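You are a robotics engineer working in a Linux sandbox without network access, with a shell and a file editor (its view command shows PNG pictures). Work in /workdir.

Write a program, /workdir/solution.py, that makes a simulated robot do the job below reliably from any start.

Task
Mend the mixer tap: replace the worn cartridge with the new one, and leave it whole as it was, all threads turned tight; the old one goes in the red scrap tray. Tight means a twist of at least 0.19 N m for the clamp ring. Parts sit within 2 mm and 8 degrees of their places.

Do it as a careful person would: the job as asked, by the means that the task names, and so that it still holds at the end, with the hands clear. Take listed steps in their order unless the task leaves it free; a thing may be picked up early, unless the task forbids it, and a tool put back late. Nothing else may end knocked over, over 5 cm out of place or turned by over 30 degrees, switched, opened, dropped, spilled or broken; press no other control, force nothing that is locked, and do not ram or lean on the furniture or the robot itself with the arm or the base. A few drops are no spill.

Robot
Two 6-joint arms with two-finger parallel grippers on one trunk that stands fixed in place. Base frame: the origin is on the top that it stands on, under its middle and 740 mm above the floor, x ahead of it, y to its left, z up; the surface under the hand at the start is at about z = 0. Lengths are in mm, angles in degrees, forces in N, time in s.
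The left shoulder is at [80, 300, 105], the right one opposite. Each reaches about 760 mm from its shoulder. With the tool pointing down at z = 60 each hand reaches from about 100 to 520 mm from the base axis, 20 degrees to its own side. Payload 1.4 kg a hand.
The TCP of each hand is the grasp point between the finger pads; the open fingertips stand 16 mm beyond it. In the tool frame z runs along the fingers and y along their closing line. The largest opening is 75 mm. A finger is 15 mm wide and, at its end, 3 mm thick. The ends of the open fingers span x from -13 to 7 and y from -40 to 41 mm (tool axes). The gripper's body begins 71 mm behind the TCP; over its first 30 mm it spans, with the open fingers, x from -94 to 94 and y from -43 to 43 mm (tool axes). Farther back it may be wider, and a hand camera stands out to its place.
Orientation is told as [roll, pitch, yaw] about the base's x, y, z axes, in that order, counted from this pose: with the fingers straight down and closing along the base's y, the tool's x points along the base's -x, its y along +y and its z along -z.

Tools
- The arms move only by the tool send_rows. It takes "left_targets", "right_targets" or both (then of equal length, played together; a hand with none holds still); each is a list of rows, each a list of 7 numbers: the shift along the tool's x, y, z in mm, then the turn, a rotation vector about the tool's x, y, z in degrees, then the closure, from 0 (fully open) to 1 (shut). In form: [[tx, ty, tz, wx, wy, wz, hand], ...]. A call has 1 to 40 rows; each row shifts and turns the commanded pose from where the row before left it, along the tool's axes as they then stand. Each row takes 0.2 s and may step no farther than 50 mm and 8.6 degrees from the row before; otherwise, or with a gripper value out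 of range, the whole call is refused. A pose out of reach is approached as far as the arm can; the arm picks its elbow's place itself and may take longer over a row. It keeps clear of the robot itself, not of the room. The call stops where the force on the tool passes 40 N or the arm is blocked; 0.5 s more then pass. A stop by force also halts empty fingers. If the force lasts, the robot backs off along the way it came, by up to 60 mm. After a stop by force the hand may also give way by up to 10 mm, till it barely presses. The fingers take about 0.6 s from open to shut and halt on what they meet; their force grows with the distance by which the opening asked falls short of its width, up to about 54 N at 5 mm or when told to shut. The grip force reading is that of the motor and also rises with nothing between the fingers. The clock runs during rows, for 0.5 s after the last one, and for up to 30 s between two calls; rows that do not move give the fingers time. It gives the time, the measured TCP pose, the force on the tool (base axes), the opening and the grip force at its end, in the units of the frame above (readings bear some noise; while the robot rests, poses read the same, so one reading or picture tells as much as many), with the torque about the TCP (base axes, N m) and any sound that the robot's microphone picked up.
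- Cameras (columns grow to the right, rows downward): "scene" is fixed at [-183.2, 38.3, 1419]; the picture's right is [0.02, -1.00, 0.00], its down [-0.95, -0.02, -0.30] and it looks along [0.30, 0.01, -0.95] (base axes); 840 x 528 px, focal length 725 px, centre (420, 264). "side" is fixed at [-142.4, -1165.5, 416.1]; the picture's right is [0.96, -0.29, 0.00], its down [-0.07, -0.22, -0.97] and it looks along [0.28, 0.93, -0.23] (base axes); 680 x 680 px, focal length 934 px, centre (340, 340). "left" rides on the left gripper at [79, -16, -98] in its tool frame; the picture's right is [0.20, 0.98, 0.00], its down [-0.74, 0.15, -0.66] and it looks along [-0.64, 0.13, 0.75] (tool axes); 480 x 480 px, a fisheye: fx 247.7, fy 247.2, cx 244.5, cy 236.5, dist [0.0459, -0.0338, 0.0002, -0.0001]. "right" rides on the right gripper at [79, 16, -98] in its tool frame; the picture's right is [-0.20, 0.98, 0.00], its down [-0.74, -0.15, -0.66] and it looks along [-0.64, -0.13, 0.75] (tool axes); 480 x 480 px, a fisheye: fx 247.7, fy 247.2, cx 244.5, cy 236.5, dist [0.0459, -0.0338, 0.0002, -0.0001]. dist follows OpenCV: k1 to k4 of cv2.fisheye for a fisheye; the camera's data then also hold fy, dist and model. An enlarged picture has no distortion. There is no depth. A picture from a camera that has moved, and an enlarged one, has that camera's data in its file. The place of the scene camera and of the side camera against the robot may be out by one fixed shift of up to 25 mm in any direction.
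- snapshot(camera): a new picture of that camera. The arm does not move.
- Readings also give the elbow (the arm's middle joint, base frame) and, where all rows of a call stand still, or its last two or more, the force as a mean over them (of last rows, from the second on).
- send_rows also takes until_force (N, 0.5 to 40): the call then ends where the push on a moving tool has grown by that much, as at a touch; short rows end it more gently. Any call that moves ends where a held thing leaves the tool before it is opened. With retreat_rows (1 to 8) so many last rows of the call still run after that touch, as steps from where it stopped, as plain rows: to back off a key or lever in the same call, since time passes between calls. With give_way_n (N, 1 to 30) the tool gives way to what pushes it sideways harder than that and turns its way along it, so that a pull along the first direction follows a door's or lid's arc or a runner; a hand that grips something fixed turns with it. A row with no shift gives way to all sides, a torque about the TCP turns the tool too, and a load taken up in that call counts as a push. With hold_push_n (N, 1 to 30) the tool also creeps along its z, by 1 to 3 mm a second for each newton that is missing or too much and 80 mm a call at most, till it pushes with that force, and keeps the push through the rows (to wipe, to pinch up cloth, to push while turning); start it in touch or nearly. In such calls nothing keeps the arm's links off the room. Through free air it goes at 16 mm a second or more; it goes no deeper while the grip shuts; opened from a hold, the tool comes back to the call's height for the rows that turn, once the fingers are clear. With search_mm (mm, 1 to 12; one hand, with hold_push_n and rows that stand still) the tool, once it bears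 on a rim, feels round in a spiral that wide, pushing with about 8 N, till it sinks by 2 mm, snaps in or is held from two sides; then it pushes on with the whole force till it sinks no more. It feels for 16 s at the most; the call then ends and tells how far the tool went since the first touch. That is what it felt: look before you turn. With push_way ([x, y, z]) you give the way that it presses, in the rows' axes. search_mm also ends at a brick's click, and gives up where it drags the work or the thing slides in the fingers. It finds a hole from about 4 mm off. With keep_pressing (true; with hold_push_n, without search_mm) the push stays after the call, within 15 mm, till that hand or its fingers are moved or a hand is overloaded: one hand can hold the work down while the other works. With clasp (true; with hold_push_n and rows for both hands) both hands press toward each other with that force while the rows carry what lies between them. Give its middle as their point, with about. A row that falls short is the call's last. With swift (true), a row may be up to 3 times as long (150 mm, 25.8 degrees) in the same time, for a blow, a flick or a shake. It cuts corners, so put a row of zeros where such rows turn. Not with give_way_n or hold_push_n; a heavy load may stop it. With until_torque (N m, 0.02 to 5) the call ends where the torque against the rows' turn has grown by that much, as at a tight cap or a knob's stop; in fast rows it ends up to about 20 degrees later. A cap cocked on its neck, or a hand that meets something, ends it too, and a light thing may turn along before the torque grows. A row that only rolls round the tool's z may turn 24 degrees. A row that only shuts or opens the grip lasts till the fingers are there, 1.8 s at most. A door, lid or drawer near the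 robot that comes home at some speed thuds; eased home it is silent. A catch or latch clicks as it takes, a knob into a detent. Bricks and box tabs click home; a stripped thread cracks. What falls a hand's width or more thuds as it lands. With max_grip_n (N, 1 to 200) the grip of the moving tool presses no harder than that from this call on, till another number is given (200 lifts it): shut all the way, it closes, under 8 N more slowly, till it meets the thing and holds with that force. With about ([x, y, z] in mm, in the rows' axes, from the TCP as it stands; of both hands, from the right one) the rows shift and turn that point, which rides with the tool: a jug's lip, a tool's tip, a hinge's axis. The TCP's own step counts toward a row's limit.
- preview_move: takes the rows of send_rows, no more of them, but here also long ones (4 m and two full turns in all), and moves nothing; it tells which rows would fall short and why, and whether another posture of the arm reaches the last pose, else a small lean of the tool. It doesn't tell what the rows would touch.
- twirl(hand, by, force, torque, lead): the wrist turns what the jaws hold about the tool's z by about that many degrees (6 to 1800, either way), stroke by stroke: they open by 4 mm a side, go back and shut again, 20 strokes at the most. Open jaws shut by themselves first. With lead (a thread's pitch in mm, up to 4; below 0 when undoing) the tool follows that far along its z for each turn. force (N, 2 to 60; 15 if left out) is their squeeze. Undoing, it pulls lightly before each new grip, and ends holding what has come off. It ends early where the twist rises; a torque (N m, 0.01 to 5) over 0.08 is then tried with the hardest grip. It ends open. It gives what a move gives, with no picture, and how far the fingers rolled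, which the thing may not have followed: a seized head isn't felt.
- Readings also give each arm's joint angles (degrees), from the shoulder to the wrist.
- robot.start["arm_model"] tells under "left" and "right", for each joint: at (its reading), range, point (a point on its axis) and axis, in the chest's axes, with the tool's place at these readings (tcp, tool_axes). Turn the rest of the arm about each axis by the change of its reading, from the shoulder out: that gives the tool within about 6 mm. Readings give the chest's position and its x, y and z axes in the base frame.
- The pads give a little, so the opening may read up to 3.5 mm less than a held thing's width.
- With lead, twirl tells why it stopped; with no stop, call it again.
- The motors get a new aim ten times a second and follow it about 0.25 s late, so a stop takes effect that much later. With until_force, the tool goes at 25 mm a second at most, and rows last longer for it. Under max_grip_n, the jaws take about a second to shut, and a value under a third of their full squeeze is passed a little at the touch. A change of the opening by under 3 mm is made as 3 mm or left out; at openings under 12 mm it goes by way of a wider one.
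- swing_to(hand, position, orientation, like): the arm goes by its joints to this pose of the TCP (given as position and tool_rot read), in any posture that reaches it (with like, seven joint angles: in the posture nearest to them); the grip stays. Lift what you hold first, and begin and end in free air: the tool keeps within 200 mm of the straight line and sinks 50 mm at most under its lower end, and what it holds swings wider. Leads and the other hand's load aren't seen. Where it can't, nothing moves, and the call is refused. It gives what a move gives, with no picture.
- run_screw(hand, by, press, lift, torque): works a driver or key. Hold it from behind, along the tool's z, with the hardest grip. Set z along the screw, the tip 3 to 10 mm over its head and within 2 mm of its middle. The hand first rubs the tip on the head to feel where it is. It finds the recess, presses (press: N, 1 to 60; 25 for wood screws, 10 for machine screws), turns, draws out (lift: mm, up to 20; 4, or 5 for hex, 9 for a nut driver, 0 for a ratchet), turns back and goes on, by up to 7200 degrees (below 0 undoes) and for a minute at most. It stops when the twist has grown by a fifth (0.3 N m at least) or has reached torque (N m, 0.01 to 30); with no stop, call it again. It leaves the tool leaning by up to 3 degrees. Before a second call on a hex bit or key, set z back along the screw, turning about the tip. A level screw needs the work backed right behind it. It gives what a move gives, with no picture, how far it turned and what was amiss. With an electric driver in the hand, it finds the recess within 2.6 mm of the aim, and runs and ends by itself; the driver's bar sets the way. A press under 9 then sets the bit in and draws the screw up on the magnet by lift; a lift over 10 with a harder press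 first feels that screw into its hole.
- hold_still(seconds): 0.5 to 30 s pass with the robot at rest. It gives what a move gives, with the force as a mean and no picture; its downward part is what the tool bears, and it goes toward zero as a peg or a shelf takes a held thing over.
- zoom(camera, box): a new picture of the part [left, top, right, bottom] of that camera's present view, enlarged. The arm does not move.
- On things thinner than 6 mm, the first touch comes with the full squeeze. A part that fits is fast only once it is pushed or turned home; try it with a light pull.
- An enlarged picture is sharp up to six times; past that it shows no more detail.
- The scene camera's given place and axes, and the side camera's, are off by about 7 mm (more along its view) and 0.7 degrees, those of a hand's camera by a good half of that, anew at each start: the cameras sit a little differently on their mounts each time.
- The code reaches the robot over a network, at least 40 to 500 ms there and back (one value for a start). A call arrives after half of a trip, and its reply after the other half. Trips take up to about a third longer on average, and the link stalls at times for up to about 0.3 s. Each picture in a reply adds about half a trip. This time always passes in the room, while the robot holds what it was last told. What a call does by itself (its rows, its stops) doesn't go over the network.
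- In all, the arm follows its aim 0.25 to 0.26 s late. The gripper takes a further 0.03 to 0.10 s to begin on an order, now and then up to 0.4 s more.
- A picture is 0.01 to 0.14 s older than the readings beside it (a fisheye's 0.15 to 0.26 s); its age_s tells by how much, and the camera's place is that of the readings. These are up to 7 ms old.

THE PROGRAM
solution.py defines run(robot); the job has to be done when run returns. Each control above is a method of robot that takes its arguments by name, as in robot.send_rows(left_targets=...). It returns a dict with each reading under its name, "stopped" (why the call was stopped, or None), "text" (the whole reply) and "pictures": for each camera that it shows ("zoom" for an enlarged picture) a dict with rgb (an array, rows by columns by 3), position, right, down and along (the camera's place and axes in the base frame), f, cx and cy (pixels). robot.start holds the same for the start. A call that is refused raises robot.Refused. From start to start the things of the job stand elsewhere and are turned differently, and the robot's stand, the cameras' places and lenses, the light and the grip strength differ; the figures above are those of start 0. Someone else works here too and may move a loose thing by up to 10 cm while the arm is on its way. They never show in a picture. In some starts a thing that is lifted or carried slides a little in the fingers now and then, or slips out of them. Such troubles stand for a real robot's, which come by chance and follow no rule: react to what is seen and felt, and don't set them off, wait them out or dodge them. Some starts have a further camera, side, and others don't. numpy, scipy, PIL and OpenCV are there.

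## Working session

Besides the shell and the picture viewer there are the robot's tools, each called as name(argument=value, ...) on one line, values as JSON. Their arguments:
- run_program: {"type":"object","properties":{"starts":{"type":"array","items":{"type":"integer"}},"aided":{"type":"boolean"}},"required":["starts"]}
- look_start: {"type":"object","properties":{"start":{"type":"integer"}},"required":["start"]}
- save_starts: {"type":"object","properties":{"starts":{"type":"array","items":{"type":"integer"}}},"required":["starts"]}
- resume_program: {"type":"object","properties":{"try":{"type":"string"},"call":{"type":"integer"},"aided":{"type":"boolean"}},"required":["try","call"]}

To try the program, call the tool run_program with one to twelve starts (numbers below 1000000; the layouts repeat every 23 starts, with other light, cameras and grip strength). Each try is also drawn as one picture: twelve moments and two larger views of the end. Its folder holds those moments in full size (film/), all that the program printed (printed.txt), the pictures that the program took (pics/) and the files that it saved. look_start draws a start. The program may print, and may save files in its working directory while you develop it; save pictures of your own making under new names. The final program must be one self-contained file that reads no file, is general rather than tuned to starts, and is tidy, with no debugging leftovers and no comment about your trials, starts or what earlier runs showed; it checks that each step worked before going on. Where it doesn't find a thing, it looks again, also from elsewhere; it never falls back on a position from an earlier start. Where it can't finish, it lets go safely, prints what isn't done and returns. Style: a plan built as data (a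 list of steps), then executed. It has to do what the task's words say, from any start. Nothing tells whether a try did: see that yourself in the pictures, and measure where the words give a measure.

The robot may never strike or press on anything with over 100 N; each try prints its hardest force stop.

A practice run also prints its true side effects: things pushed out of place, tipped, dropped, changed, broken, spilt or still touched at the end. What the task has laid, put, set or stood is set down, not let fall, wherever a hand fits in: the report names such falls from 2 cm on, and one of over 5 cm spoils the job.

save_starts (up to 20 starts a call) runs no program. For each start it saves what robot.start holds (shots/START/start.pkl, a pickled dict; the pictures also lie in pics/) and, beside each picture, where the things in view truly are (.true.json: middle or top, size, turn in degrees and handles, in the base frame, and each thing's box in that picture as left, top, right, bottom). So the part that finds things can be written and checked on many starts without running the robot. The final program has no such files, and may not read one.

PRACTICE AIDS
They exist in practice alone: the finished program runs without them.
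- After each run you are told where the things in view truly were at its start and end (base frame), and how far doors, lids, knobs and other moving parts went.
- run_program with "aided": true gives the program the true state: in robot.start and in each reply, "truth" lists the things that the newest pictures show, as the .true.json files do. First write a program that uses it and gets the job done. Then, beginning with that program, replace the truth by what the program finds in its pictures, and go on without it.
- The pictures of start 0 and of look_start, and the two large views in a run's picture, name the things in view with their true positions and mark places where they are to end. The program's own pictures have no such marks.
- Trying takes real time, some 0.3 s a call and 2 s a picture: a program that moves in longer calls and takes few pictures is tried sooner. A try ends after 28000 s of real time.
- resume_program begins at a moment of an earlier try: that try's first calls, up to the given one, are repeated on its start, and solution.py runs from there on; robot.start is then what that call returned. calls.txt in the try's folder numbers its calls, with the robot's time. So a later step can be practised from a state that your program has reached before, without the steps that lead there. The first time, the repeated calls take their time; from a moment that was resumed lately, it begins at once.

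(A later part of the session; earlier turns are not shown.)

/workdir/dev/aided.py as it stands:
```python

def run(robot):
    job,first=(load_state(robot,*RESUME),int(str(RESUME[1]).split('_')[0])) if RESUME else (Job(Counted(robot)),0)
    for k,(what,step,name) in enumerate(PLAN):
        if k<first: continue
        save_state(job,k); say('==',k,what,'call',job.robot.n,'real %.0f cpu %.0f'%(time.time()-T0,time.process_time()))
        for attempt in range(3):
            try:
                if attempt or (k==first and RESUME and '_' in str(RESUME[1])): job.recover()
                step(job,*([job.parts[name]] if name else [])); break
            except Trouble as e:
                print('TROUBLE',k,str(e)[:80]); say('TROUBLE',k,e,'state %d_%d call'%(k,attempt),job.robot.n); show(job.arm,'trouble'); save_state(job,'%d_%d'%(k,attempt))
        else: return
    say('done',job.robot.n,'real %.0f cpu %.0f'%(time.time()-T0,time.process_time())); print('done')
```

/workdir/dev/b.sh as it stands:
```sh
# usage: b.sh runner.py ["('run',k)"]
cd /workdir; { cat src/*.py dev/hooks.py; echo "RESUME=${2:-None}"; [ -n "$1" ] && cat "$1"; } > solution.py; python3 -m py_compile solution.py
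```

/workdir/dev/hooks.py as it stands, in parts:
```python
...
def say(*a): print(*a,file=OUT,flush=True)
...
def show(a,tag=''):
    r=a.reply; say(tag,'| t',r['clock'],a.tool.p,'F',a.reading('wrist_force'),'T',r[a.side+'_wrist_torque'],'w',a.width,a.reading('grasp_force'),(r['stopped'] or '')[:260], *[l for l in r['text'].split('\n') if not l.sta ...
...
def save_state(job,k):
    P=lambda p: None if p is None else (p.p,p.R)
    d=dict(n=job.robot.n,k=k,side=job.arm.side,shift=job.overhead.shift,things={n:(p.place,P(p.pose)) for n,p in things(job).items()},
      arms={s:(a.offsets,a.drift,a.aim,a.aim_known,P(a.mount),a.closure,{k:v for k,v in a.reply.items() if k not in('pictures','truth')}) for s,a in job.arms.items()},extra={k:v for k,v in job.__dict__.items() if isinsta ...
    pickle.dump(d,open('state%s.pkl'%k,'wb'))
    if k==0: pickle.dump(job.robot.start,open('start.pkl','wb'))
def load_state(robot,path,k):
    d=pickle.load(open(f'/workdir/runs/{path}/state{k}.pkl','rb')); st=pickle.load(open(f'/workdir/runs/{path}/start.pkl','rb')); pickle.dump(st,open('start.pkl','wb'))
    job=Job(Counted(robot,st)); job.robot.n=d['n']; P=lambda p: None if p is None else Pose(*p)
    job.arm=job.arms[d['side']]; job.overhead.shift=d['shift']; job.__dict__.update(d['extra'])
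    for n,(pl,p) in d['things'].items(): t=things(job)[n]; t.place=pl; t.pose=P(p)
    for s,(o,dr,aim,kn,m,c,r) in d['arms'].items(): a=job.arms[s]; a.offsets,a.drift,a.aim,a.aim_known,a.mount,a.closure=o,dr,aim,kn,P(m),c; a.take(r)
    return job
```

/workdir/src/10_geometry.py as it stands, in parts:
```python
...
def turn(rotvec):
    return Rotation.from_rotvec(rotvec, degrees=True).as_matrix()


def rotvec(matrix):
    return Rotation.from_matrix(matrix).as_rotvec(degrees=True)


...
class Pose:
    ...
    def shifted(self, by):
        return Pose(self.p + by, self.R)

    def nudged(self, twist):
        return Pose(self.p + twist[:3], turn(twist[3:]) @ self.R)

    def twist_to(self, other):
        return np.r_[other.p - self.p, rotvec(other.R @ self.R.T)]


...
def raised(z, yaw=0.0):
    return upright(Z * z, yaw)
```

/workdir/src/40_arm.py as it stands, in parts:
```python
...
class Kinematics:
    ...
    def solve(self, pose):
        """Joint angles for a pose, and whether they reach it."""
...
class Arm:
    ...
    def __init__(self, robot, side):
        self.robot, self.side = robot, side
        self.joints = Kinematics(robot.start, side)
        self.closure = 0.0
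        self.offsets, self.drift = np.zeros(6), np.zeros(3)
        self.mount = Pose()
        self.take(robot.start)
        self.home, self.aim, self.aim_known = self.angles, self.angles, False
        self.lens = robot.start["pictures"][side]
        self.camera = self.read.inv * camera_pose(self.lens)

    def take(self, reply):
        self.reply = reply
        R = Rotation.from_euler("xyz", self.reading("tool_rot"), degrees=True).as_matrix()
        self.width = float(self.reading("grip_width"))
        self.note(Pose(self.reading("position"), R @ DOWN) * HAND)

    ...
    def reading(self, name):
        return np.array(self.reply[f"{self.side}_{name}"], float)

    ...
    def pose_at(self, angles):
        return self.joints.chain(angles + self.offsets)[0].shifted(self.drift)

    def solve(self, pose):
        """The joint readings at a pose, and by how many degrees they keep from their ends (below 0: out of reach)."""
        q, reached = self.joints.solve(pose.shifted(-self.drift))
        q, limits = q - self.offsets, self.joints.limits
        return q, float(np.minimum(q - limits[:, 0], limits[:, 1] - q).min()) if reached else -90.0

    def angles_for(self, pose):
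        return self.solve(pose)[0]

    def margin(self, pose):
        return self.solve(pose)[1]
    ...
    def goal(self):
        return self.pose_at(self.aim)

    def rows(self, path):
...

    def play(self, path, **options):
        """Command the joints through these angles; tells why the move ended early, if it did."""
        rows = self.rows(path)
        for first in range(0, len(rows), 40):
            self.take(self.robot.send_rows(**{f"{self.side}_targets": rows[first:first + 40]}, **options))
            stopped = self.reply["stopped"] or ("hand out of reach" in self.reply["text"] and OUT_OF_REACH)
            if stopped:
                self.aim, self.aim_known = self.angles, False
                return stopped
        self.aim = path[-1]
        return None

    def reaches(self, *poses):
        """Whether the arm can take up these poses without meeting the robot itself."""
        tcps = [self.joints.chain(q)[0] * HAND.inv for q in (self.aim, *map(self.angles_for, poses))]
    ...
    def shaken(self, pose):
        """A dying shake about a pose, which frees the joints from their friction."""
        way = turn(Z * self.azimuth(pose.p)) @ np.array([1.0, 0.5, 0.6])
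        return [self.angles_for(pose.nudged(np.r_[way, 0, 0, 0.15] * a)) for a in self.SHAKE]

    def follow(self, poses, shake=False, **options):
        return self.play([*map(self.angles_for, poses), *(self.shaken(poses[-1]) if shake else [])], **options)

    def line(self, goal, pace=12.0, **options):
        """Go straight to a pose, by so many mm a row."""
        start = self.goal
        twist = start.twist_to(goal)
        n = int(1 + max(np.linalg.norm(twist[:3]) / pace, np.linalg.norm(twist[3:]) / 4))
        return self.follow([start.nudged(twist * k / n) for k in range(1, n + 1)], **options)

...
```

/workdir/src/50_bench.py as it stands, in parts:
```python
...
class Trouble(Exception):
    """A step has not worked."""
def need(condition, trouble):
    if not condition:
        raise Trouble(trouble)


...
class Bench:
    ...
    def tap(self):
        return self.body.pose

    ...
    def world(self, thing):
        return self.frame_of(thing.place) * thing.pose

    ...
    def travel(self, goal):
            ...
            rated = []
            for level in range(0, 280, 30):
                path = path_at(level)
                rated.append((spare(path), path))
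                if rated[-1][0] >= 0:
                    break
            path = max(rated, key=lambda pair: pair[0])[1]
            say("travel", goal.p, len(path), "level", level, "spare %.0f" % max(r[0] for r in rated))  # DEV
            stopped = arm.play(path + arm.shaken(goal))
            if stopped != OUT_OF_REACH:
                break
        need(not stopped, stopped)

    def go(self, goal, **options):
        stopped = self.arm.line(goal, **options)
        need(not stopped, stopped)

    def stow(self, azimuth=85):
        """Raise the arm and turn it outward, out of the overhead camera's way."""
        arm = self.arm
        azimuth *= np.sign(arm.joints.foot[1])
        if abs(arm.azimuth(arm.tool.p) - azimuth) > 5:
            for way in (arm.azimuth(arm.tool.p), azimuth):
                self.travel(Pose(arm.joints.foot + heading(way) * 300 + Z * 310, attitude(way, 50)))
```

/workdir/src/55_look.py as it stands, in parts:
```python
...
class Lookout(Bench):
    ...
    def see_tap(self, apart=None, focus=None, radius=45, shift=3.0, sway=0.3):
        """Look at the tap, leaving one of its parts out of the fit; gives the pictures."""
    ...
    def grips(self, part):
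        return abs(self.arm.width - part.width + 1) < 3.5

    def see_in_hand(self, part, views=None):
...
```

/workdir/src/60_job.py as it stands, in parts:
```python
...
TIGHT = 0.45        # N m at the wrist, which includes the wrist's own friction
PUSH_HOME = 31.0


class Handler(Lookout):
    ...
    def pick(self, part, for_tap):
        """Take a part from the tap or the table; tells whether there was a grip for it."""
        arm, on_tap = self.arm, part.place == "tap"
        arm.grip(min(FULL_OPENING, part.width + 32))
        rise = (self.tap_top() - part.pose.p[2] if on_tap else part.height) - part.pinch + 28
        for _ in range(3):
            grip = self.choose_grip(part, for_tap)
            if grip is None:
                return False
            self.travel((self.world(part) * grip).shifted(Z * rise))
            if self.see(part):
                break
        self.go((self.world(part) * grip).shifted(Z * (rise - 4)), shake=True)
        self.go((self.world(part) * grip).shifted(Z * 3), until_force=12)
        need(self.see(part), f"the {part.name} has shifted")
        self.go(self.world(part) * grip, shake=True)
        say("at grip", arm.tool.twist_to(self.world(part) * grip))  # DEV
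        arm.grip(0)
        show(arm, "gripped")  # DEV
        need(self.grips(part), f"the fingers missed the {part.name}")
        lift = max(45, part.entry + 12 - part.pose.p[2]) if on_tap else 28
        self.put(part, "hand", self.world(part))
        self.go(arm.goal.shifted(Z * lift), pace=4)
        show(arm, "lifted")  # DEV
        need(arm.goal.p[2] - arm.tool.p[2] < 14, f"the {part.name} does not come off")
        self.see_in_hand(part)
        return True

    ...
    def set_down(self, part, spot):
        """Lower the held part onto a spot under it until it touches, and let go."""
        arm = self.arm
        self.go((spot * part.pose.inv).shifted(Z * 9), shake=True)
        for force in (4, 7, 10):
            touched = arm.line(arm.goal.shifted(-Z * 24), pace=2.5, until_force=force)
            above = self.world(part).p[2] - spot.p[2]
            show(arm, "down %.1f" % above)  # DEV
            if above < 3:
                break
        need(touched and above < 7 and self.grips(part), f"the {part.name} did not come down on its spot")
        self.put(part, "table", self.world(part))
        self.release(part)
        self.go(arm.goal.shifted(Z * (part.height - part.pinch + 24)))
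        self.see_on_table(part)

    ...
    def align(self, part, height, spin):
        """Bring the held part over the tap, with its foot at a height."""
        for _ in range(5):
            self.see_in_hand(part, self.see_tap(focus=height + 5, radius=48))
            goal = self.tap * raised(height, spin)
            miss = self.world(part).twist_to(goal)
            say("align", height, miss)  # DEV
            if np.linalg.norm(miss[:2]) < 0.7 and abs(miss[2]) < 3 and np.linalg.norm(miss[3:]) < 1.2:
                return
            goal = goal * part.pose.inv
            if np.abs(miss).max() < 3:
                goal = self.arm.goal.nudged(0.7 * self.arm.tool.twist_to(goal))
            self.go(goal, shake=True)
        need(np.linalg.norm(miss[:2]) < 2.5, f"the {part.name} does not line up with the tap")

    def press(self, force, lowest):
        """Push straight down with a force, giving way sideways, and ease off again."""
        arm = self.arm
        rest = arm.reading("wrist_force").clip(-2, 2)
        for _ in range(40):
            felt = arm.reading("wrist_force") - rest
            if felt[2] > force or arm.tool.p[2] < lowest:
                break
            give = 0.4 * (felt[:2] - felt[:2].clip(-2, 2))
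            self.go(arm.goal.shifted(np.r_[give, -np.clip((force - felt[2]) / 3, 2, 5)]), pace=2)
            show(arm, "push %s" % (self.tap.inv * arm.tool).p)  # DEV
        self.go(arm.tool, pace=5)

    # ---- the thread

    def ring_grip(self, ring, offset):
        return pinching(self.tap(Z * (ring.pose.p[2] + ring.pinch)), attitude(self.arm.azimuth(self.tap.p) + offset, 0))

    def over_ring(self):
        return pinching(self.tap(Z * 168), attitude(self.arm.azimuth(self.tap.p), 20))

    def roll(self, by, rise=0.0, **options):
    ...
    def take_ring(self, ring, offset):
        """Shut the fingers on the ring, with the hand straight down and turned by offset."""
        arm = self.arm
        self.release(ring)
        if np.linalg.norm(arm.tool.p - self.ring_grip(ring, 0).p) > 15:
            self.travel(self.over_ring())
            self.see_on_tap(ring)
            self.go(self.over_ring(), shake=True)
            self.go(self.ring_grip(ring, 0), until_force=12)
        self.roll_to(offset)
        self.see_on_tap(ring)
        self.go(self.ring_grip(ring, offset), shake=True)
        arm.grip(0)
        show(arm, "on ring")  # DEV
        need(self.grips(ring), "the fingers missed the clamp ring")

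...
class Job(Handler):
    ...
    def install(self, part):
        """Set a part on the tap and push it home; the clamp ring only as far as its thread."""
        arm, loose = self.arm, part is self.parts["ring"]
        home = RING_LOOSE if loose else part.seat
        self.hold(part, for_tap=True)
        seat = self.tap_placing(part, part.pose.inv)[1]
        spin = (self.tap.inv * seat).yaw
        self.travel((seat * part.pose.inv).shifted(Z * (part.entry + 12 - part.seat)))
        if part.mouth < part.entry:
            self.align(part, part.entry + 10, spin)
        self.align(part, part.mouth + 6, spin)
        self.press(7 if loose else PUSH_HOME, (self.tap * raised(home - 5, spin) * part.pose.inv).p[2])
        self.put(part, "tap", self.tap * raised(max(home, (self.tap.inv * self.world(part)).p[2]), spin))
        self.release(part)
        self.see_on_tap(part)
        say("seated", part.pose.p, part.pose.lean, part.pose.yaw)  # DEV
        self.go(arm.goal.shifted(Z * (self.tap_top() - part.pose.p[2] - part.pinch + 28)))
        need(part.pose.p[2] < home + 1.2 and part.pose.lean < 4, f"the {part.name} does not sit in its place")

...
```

```bash
cd /workdir
python3 - <<'EOF'
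import re
p='src/40_arm.py'; s=open(p).read()
s=s.replace("""        self.offsets, self.drift = np.zeros(6), np.zeros(3)
""","""        self.offsets, self.drift = np.zeros(6), np.zeros(3)
        self.sag = np.zeros(6)   # by how much the joints come to rest short of their aim
""")
s=s.replace("""        return self.solve(pose)[0]

    def margin""","""        return self.solve(pose)[0] + self.sag

    def margin""")
s=s.replace("return self.pose_at(self.aim)\n","return self.pose_at(self.aim - self.sag)\n")
s=s.replace('''    def play(self, path, **options):
        """Command the joints through these angles; tells why the move ended early, if it did."""
        rows = self.rows(path)
''','''    def play(self, path, shake=False, **options):
        """Command the joints through these angles; tells why the move ended early, if it did."""
        rows = self.rows(path + self.shaken(self.pose_at(path[-1] - self.sag)) if shake else path)
''')
s=s.replace('''        self.aim = path[-1]
        return None
''','''        self.aim = path[-1]
        if shake:
            self.sag = np.clip(0.2 * self.sag + 0.8 * (self.aim - self.angles), -1.5, 1.5)
        return None
''')
s=s.replace('''    def follow(self, poses, shake=False, **options):
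        return self.play([*map(self.angles_for, poses), *(self.shaken(poses[-1]) if shake else [])], **options)
''','''    def follow(self, poses, **options):
        return self.play([*map(self.angles_for, poses)], **options)
''')
open(p,'w').write(s)
p='src/50_bench.py'; s=open(p).read()
s=s.replace("arm.play(path + arm.shaken(goal))","arm.play(path, shake=True)")
s=s.replace('''    def stow(self''','''    def settle(self, goal):
        """Go exactly to a pose near by."""
        for _ in range(3):
            self.go(goal, shake=True)
            miss = self.arm.tool.twist_to(goal)
            say("settle", miss, self.arm.sag)  # DEV
            if np.linalg.norm(miss / (0.7, 0.7, 1.5, 0.6, 0.6, 1.0)) < 1.2:
                return

    def stow(self''')
open(p,'w').write(s)
p='src/60_job.py'; s=open(p).read()
s=s.replace('''        self.go(self.world(part) * grip, shake=True)
        say("at grip", arm.tool.twist_to(self.world(part) * grip))  # DEV
''','''        self.settle(self.world(part) * grip)
''')
s=s.replace("self.go(self.ring_grip(ring, offset), shake=True)","self.settle(self.ring_grip(ring, offset))")
s=s.replace('''        for force in (4, 7, 10):
            touched = arm.line(arm.goal.shifted(-Z * 24), pace=2.5, until_force=force)
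            above = self.world(part).p[2] - spot.p[2]
            show(arm, "down %.1f" % above)  # DEV
            if above < 3:
                break
        need(touched and above < 7 and self.grips(part), f"the {part.name} did not come down on its spot")
''','''        for force in (5, 10):
            arm.line((spot * part.pose.inv).shifted(-Z * 14), pace=2.5, until_force=force)
            above = self.world(part).p[2] - spot.p[2]
            show(arm, "down %.1f" % above)  # DEV
            if above < 4.5:
                break
        need(abs(above) < 8 and self.grips(part), f"the {part.name} did not come down on its spot")
''')
s=s.replace('''            if np.linalg.norm(miss[:2]) < 0.7 and abs(miss[2]) < 3 and np.linalg.norm(miss[3:]) < 1.2:
                return
            goal = goal * part.pose.inv
            if np.abs(miss).max() < 3:
                goal = self.arm.goal.nudged(0.7 * self.arm.tool.twist_to(goal))
            self.go(goal, shake=True)
''','''            if np.linalg.norm(miss[:2]) < 0.8 and abs(miss[2]) < 3 and np.linalg.norm(miss[3:]) < 1.2:
                return
            self.settle(goal * part.pose.inv)
''')
a=s.index("    def press(self"); b=s.index("    # ---- the thread")
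s=s[:a]+'''    def press(self, part, force, spin):
        """Push the held part straight down until the wrist feels a force."""
        arm = self.arm
        for _ in range(30):
            lacking = force - arm.reading("wrist_force")[2]
            if lacking < 0:
                return
            pose = self.world(part)
            righted = pose.nudged(np.r_[0, 0, 0, 0.6 * pose.twist_to(self.tap * raised(0, spin))[3:]])
            self.go((righted * pose.inv * arm.goal).shifted(-Z * np.clip(lacking / 2, 2, 6)), pace=2)
            rel = self.tap.inv * self.world(part); show(arm, "push %s %s" % (rel.p, rotvec(rel.R @ turn(Z * -spin))))  # DEV
            need(self.grips(part), f"the {part.name} has left the fingers")
        raise Trouble(f"the {part.name} meets no resistance")

'''+s[b:]
s=s.replace('''        self.press(7 if loose else PUSH_HOME, (self.tap * raised(home - 5, spin) * part.pose.inv).p[2])
''','''        for force in (7,) if loose else PUSHES:
            self.press(part, force, spin)
            self.see_in_hand(part, self.see_tap(focus=home + 20, radius=48))
            rel = self.tap.inv * self.world(part); say("pressed", force, rel.p, rel.lean)  # DEV
        self.go(arm.tool, pace=5)
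''')
s=s.replace("PUSH_HOME = 31.0\n","PUSHES = (14, 24, 33)\n")
open(p,'w').write(s)
p='dev/hooks.py'; s=open(p).read()
s=s.replace("(a.offsets,a.drift,a.aim,","((a.offsets,a.sag),a.drift,a.aim,").replace("a.take(r)\n","a.offsets,a.sag=o if len(o)==2 else (o,np.zeros(6)); a.take(r)\n")
s=s.replace("job.robot.n=d['n'];","job.robot.n=d['n']+7*(path=='020_start0');")
open(p,'w').write(s)
EOF
sh dev/b.sh dev/aided.py "('020_start0',8)"
```

```text
(no output)
```

resume_program(try="020_start0", call=215, aided=true)

```text
start 0: the program ran to its end; ended at 1318 s after 489 calls; force stops 0; side effects: none; picture: runs/023_start0/film.png
truly, at the start (base frame, mm): mixer tap body middle [343.0, -104.0, 58.0], turned -99.0 degrees; new cartridge middle [141.0, -197.0, 30.0], turned 145.0 degrees; dome cover middle [370.0, -108.0, 113.0], turned -99.0 degrees; tap lever middle [343.0, -104.0, 146.0], turned -99.0 degrees; scrap top [331.0, -265.0, 12.0], turned 91.0 degrees; red scrap tray middle [331.0, -265.0, 22.0], turned 91.0 degrees; mixer tap board middle [330.0, -120.0, 12.0], turned -90.0 degrees; mixer tap leaflet middle [639.0, 257.0, 133.0], turned -90.0 degrees; green t-shirt middle [361.0, -602.0, 32.0], its own corners (two of the hem, then the upper outer ends) [[365.0, -681.0, 1.0], [357.0, -609.0, 1.0], [459.0, -553.0, 1.0], [284.0, -657.0, 1.0]], the middle of its top edge [383.0, -518.0, 5.0], 20% lying open
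truly, at the end (base frame, mm): mixer tap body middle [350.0, -100.0, 58.0], turned -99.0 degrees; new cartridge middle [377.0, -104.0, 116.0], turned -99.0 degrees; clamp ring middle [377.0, -104.0, 111.0], turned -75.0 degrees; dome cover middle [377.0, -104.0, 113.0], turned -99.0 degrees; tap lever middle [350.0, -99.0, 146.0], turned -100.0 degrees; worn cartridge middle [335.0, -266.0, 42.0], turned -89.0 degrees; scrap top [334.0, -263.0, 12.0], turned 91.0 degrees; mixer tap leaflet middle [639.0, 257.0, 133.0], turned -90.0 degrees; green t-shirt middle [361.0, -602.0, 32.0], its own corners (two of the hem, then the upper outer ends) [[365.0, -681.0, 1.0], [357.0, -609.0, 1.0], [459.0, -553.0, 1.0], [284.0, -657.0, 1.0]], the middle of its top edge [383.0, -518.0, 5.0], 20% lying open; mixer tap board middle [333.0, -118.0, 12.0], turned -90.0 degrees
truly, parts that move: fold-out airer turns from 0 (shut) to 90 (open) degrees: 0 at the start, 0 to 0 on the way, 0 at the end
TROUBLE 12 the lever does not sit in its place
done
```

```bash
cd /workdir && grep -v "^  #\|^settle\|^travel\|^slot" runs/023_start0/log.txt | awk '/^push/{n++; if(n%3) next} {print}' | sed 's/stopped in row.*//; s/ | t [0-9.]*//' | cut -c1-150 | sed -n 8,135p
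```

```text
      TRUE 219 worn cartridge [ 333. -268.   42.  -89.    0.]
      TRUE 219 red scrap tray [ 332. -265.   22.   91.    0.]
grip new cartridge ease 4.4 tilt 20 off -87
gripped [ 141.3 -190.3   61.5] F [0.3 0.2 0.5] T [0.02, -0.01, -0.02] w 8.1 54.0 
lifted [ 140.5 -190.8   86.9] F [ 1.3 -1.2 -1.6] T [0.0, -0.02, 0.02] w 8.1 54.4 
      TRUE 235 new cartridge [ 140. -198.   55.  145.    0.]
      TRUE 238 new cartridge [ 369. -105.  149.  -99.    1.]
align 106 [ 2.5 -2.6 -4.8  0.8 -0.4 -0.1]
      TRUE 242 new cartridge [ 370. -108.  144.  -99.    0.]
align 106 [ 1.  -0.  -0.1  0.  -0.2  0. ]
align 106 [-0.3 -0.5 -0.8 -0.2  0.2  0. ]
push [-0.1 -1.2 97.1] [-0.4  0.5  0.1] [ 373.1 -114.   167.2] F [ 1.2 -0.5  3.9] T [-0.03, 0.08, 0.01] w 8.1 54.2 
push [ 0.2 -1.4 92.8] [-0.6  0.7  0.1] [ 372.5 -114.   162.9] F [ 0.2 -0.1  5.5] T [-0.04, 0.03, 0.04] w 8.1 53.7 
push [-0.3 -0.9 80.3] [-0. -0. -0.] [ 373.8 -113.9  150.5] F [-2.  -1.6  5.6] T [-0.02, 0.04, 0.02] w 8.1 53.6 
push [ 0.4 -1.7 75.7] [-0.1  0.2 -0. ] [ 373.  -113.   145.9] F [ 0.9 -0.9 11.4] T [-0.12, 0.27, 0.01] w 8.1 53.8 
push [ 0.6 -1.7 75. ] [-0.2  0.3  0. ] [ 372.6 -113.2  145.1] F [-2.1 -1.8 12.2] T [-0.11, 0.28, 0.11] w 8.1 54.2 
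      TRUE 263 new cartridge [ 372. -108.  116.  -99.    0.]
pressed 14 [-0.2 -0.2 77.9] 0.4614845858537224
push [-0.9 -0.3 76.9] [-0.5  0.5 -0.3] [ 372.6 -113.2  144.4] F [-0.8 -2.4 18.3] T [-0.27, 0.35, 0.04] w 8.1 53.8 
push [-0.9 -0.6 76. ] [-0.5  0.4 -0.2] [ 372.8 -112.9  143.5] F [-3.9 -2.8 18.8] T [-0.21, 0.38, 0.01] w 8.1 53.9 
push [-0.9 -1.  75.4] [-0.3  0.2 -0.2] [ 373.1 -112.4  143. ] F [-3.5 -3.1 22.4] T [-0.2, 0.46, 0.01] w 8.1 53.9 
push [-0.6 -0.6 73.5] [-0.1 -0.1 -0.2] [ 373.  -112.5  141.1] F [-3.2 -3.8 25.5] T [-0.21, 0.49, -0.02] w 8.1 54.4 
pressed 24 [-0.2 -0.2 77.9] 0.11463218440907151
push [-0.5 -0.2 73.5] [-0.   0.2 -0.3] [ 372.2 -112.6  136.8] F [-2.4 -4.4 29. ] T [-0.3, 0.64, -0.1] w 8.1 54.1 
push [-1.1 -0.8 73. ] [-0.3  0.4 -0.3] [ 372.6 -112.4  136.2] F [-5.  -4.  28.9] T [-0.31, 0.67, -0.04] w 8.1 54.2 
push [-1.2 -1.2 72.1] [-0.3  0.3  0.1] [ 373.  -111.9  135.3] F [-5.4 -5.7 30.8] T [-0.13, 0.71, -0.1] w 8.1 53.8 
pressed 33 [-0.4 -0.7 77.8] 0.18631112773761097
seated [-0.4 -0.2 78.3] 1.673839655657342 -1.180510975769184
== 9 set the clamp ring on call 295 real 207 cpu 8
grip clamp ring ease 13.8 tilt 20 off -0
gripped [345.9  85.   33. ] F [-1.2 -0.9  0.1] T [0.03, -0.02, 0.01] w 42.6 54.2 
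lifted [345.7  81.9  52.9] F [-2.4 -3.5 -2. ] T [0.03, -0.01, -0.06] w 42.6 53.6 
      TRUE 309 clamp ring [344.  85.  41. -57.   1.]
      TRUE 311 clamp ring [ 369. -106.  164.  -74.    2.]
align 148 [ 3.7 -0.6  5.1  1.  -1.3  0. ]
      TRUE 314 clamp ring [ 372. -106.  169.  -74.    0.]
align 148 [ 0.7 -0.7 -0.1  0.2 -0.  -0.2]
align 148 [-0.2 -0.  -1.8 -0.   0.3 -0.1]
align 106 [ -0.4  -0.1 -43.5   0.    0.1  -0.1]
      TRUE 325 clamp ring [ 373. -107.  126.  -74.    0.]
align 106 [-0.   0.4  0.2 -0.1 -0.1  0.1]
push [ -1.1   0.2 102.3] [-0.2  0.1 -0.1] [ 371.6 -110.9  132.1] F [ 0.9  1.  -0.4] T [-0.01, -0.01, -0.03] w 42.6 54.2 
push [-0.2 -0.3 95.9] [-0.2  0.1 -0. ] [ 370.8 -110.2  125.7] F [0.9 1.6 2.4] T [-0.24, 0.14, 0.02] w 42.6 54.2 
push [ 0.2 -0.6 95.3] [-0.1  0.2  0. ] [ 370.5 -109.9  125.1] F [0.5 1.2 4.2] T [-0.21, 0.02, -0.02] w 42.6 53.9 
push [-0.1 -0.3 94.7] [-0.4  0.4  0. ] [ 370.6 -110.2  124.5] F [-1.4 -2.   4. ] T [-0.08, 0.17, 0.0] w 42.6 54.0 
push [-0.1 -0.3 93.8] [-0.3  0.3 -0. ] [ 370.7 -110.3  123.5] F [-4.7 -1.6  5.8] T [0.06, -0.19, -0.05] w 42.6 53.9 
      TRUE 341 clamp ring [ 373. -107.  117.  -74.    0.]
pressed 7 [-0.1 -0.1 96.5] 0.08585396968608512
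seated [-0.  -0.  96.5] 0.061213459947390976 -135.00076287159908
== 10 tighten the clamp ring call 347 real 353 cpu 14
on ring [ 376.8 -109.5  130.5] F [-0.2 -0.9  0.5] T [0.01, 0.01, 0.0] w 42.6 54.2 
done up z 96.39 yaw 45 [ 373.8 -103.6  128.7] F [4.9 1.2 4.2] T [-0.23, 0.38, 0.12] w 42.3 53.0 
on ring [ 376.5 -108.6  129.6] F [0.6 0.4 0.1] T [0.04, 0.06, 0.04] w 42.3 54.1 
done up z 95.74 yaw 44 [ 374.2 -104.8  127.3] F [ 0.2 -0.5  3.2] T [-0.12, -0.05, 0.06] w 42.3 54.2 
on ring [ 376.8 -109.8  127.9] F [0.9 0.4 0.1] T [-0.09, 0.03, -0.09] w 42.3 53.9 
done up z 95.05 yaw 45 [ 373.2 -103.5  126.1] F [1.6 0.7 1.1] T [-0.12, 0.01, 0.06] w 42.3 53.5 
on ring [ 376.6 -109.3  127.3] F [4.1 2.3 0.9] T [-0.37, 0.49, -0.04] w 42.3 54.2 
done up z 94.40 yaw 45 [ 373.6 -104.   125.4] F [5.1 3.  5. ] T [-0.68, 0.48, 0.07] w 42.3 54.7 
on ring [ 376.2 -109.3  127.3] F [0.4 0.1 0.1] T [-0.1, 0.17, -0.05] w 42.3 53.6 
done up z 93.72 yaw 45 [ 373.7 -103.8  125.7] F [4.2 1.9 6.1] T [-0.37, 0.48, 0.1] w 42.3 53.9 
on ring [ 376.4 -109.9  124.8] F [ 0.8 -0.5 -0.1] T [0.0, -0.04, -0.02] w 42.3 54.1 
done up z 93.09 yaw 45 [ 373.2 -103.9  123.1] F [0.8 1.3 2. ] T [-0.23, 0.01, 0.09] w 42.3 53.3 
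      TRUE 406 clamp ring [ 372. -107.  113.   55.    0.]
on ring [ 376.1 -108.9  124.4] F [ 0.9  0.  -1. ] T [-0.02, 0.11, 0.0] w 42.3 54.0 
done up z 92.48 yaw 45 [ 373.5 -104.5  123. ] F [4.  3.  3.3] T [-0.45, 0.46, 0.06] w 42.3 53.8 
on ring [ 376.1 -109.8  124.3] F [ 0.6  0.1 -0.1] T [-0.05, 0.09, -0.07] w 42.3 54.2 
done up z 91.80 yaw 45 [ 372.9 -103.7  122.8] F [4.  2.9 5.2] T [-0.54, 0.35, 0.04] w 42.3 53.6 
on ring [ 376.1 -109.8  124. ] F [ 1.7  0.8 -0.5] T [-0.01, 0.03, -0.04] w 42.3 53.8 
done up z 91.18 yaw 45 [ 372.8 -103.5  122. ] F [4.2 1.5 4.8] T [-0.41, 0.42, 0.28] w 42.3 53.2 
on ring [ 375.8 -109.4  123.8] F [ 1.2 -0.2  0.8] T [-0.06, 0.14, -0.04] w 42.3 54.0 
      call 434 send_rows 
done up z 90.60 yaw -166 [ 376.  -110.3  123.9] F [1.3 2.2 1.7] T [-0.12, -0.24, -0.23] w 42.3 54.5 
twist yaw -166.0 [ 375.7 -110.3  123.6] F [-0.2 -0.7  1.1] T [-0.01, -0.07, 0.16] w 42.3 54.4 
twist yaw -166.7 [ 375.8 -110.7  123.7] F [2.1 0.8 1.6] T [-0.29, 0.56, 0.32] w 42.3 54.7 
twist yaw -168.2 [ 375.7 -111.2  123.5] F [ 0.8 -0.5  0.1] T [-0.28, 0.71, 0.33] w 42.3 54.2 
twist yaw -171.3 [ 375.5 -111.2  123.4] F [-1.5 -0.7 -0.5] T [0.08, 0.01, 0.34] w 42.3 54.7 
twist yaw -173.7 [ 375.3 -111.4  123.5] F [-0.7 -1.2  0.5] T [-0.14, 0.31, 0.38] w 42.3 53.9 
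twist yaw -175.5 [ 375.2 -111.4  123.5] F [-2.4 -1.9 -0.7] T [0.01, -0.05, 0.47] w 42.3 54.7 
== 11 put the dome cover on call 447 real 724 cpu 21
grip dome cover ease 13.8 tilt 20 off 0
gripped [ 442.6 -343.9   28.9] F [-1.2  0.4  0.4] T [-0.02, 0.0, 0.0] w 50.1 54.0 
lifted [ 440.4 -343.5   47. ] F [ 0.8  0.2 -0.9] T [0.01, -0.01, 0.01] w 50.1 53.9 
      TRUE 461 dome cover [ 446. -344.   42. -142.    1.]
      TRUE 463 dome cover [ 374. -110.  171. -100.    1.]
align 148 [-1.2  3.3  1.5  0.4 -1.   0.8]
      TRUE 468 dome cover [ 371. -106.  173.  -99.    1.]
align 148 [ 1.5 -1.7 -0.6 -0.1 -0.  -0.4]
align 148 [ 0.2 -1.3 -3.  -0.2  0.4 -0.1]
align 148 [ 0.3  0.3  1.3  0.2 -0.3  0. ]
align 122 [  0.2   0.5 -25.    0.2  -0.1   0.2]
      TRUE 482 dome cover [ 372. -108.  146.  -99.    1.]
align 122 [-0.6  0.7  0.5 -0.1 -0.4 -0.1]
align 122 [-0.1  1.5 -2.9 -0.   0.3  0.4]
align 122 [-0.3 -0.4 -1.1 -0.2 -0.2 -0.3]
push [ -0.9  -0.4 109.9] [ 0.1 -0.2  0.1] [ 369.4 -109.9  141.2] F [1.  0.2 0.8] T [-0.03, 0.04, 0.01] w 50.1 53.8 
push [-0.3 -0.4 90.2] [ 0.  -0.1  0.1] [ 368.8 -109.9  121.5] F [2.7 0.7 1. ] T [-0.04, 0.03, 0.0] w 50.1 53.5 
push [-0.6 -0.7 88. ] [-0.7  0.7 -0.1] [ 368.7 -109.8  119.2] F [ 0.3 -1.   7.4] T [-0.14, 0.13, 0.01] w 50.1 53.3 
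push [-0.5 -0.7 86.8] [-0.6  0.6 -0. ] [ 368.6 -109.8  118. ] F [-2.5 -1.6  8.8] T [-0.1, 0.14, 0.0] w 50.1 53.6 
      call 506 send_rows None ['heard: snap']
push [-0.4 -0.1 85.2] [-0.2  0.2 -0.1] [ 368.6 -110.2  116.5] F [-3.7 -2.3 10.4] T [-0.2, 0.04, -0.05] w 50.1 54.0  heard: snap
push [-0.2 -0.4 84.9] [-0.1  0.2 -0.1] [ 368.5 -109.9  116.2] F [-4.4 -3.7 13.8] T [-0.15, 0.04, -0.02] w 50.1 53.6 
      TRUE 512 dome cover [ 372. -106.  113.  -99.    0.]
pressed 14 [ 0.2  0.  88.2] 0.4602081699099555
push [ 0.3 -0.4 87.6] [-0.3  0.7  0. ] [ 368.3 -109.3  115.2] F [-5.6 -2.4 18.4] T [-0.19, 0.27, -0.08] w 50.1 53.7 
push [-0.6  0.6 87.2] [-0.3  0.5 -0.3] [ 369.1 -110.4  114.8] F [-5.6 -2.8 20.7] T [-0.17, 0.16, -0.09] w 50.1 53.3 
push [-0.5  0.4 84. ] [ 0.   0.1 -0.1] [ 369.2 -110.1  111.6] F [-6.2 -3.6 23.3] T [-0.12, 0.1, -0.04] w 50.1 53.8 
pressed 24 [ 0.7 -0.2 88.4] 0.5323428856047139
push [ 0.3  0.2 86.5] [-0.2  0.5  0.2] [ 369.5 -110.4  109.7] F [-6.2 -4.6 27.8] T [-0.42, 0.31, -0.07] w 50.1 54.0 
push [ 0.4 -0.1 85.4] [-0.3  0.4  0.1] [ 369.5 -110.1  108.6] F [-9.3 -5.8 28.9] T [-0.2, 0.13, -0.01] w 50.1 53.5 
push [ 0.8  0.1 83.9] [-0.2  0.2  0.2] [ 369.1 -110.2  107.1] F [-10.7  -5.9  29.7] T [-0.2, -0.14, -0.03] w 50.1 53.8 
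push [ 0.8 -0.1 83.3] [-0.2  0.2  0.1] [ 369.1 -110.1  106.5] F [-9.5 -6.9 34.3] T [-0.2, 0.04, 0.05] w 50.1 53.7 
pressed 33 [ 0.3 -0.  88.3] 0.38826553315471296
seated [ 1.3  0.5 88.9] 1.2401278120934054 -134.99358465082693
== 12 put the lever on call 541 real 1007 cpu 37
grip lever ease 13.3 tilt 20 off 1
gripped [231.6   3.2  29. ] F [ 0.1 -0.9 -0.6] T [0.02, 0.03, -0.01] w 28.8 54.3 
lifted [229.8   0.9  48.4] F [ 0.9  0.1 -2.1] T [0.0, -0.03, 0.02] w 28.8 53.9 
      TRUE 556 tap lever [210. -13.  43. -47.   1.]
      TRUE 558 tap lever [ 345. -100.  170.  -98.    1.]
align 144 [ 2.5 -0.2 -1.8  0.7  0.3 -0.4]
align 144 [-0.4  1.8  0.5  0.4 -0.3  0.1]
align 144 [-0.6  1.2 -0.2  0.1  0.1  0.2]
align 144 [-0.3  0.2 -0.4 -0.2  0.1 -0. ]
push [ -0.2   0.2 128. ] [ 0.  -0.2  0. ] [ 370.  -106.4  156.4] F [ 1.   0.  -0.6] T [-0.04, 0.02, 0.01] w 28.8 54.8 
push [  0.5  -0.  122.1] [-0.8  0.8  0.1] [ 368.9 -106.3  150.2] F [0.5 0.  4.6] T [-0.08, 0.06, 0.03] w 28.8 54.1 
push [  0.4  -0.2 120.6] [-0.7  0.8  0.2] [ 369.1 -106.1  148.8] F [-2.7 -2.2  6.9] T [-0.08, -0.02, 0.0] w 28.8 53.9 
push [ -0.1   0.1 119.6] [-0.4  0.4  0.1] [ 369.6 -106.4  147.8] F [-3.  -2.7 10. ] T [-0.1, 0.0, 0.0] w 28.8 54.0 
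push [  0.7  -0.4 119. ] [-0.1  0.2 -0. ] [ 369.  -105.6  147.3] F [-3.4 -2.4 12.8] T [-0.07, 0.01, 0.03] w 28.8 54.2 
```

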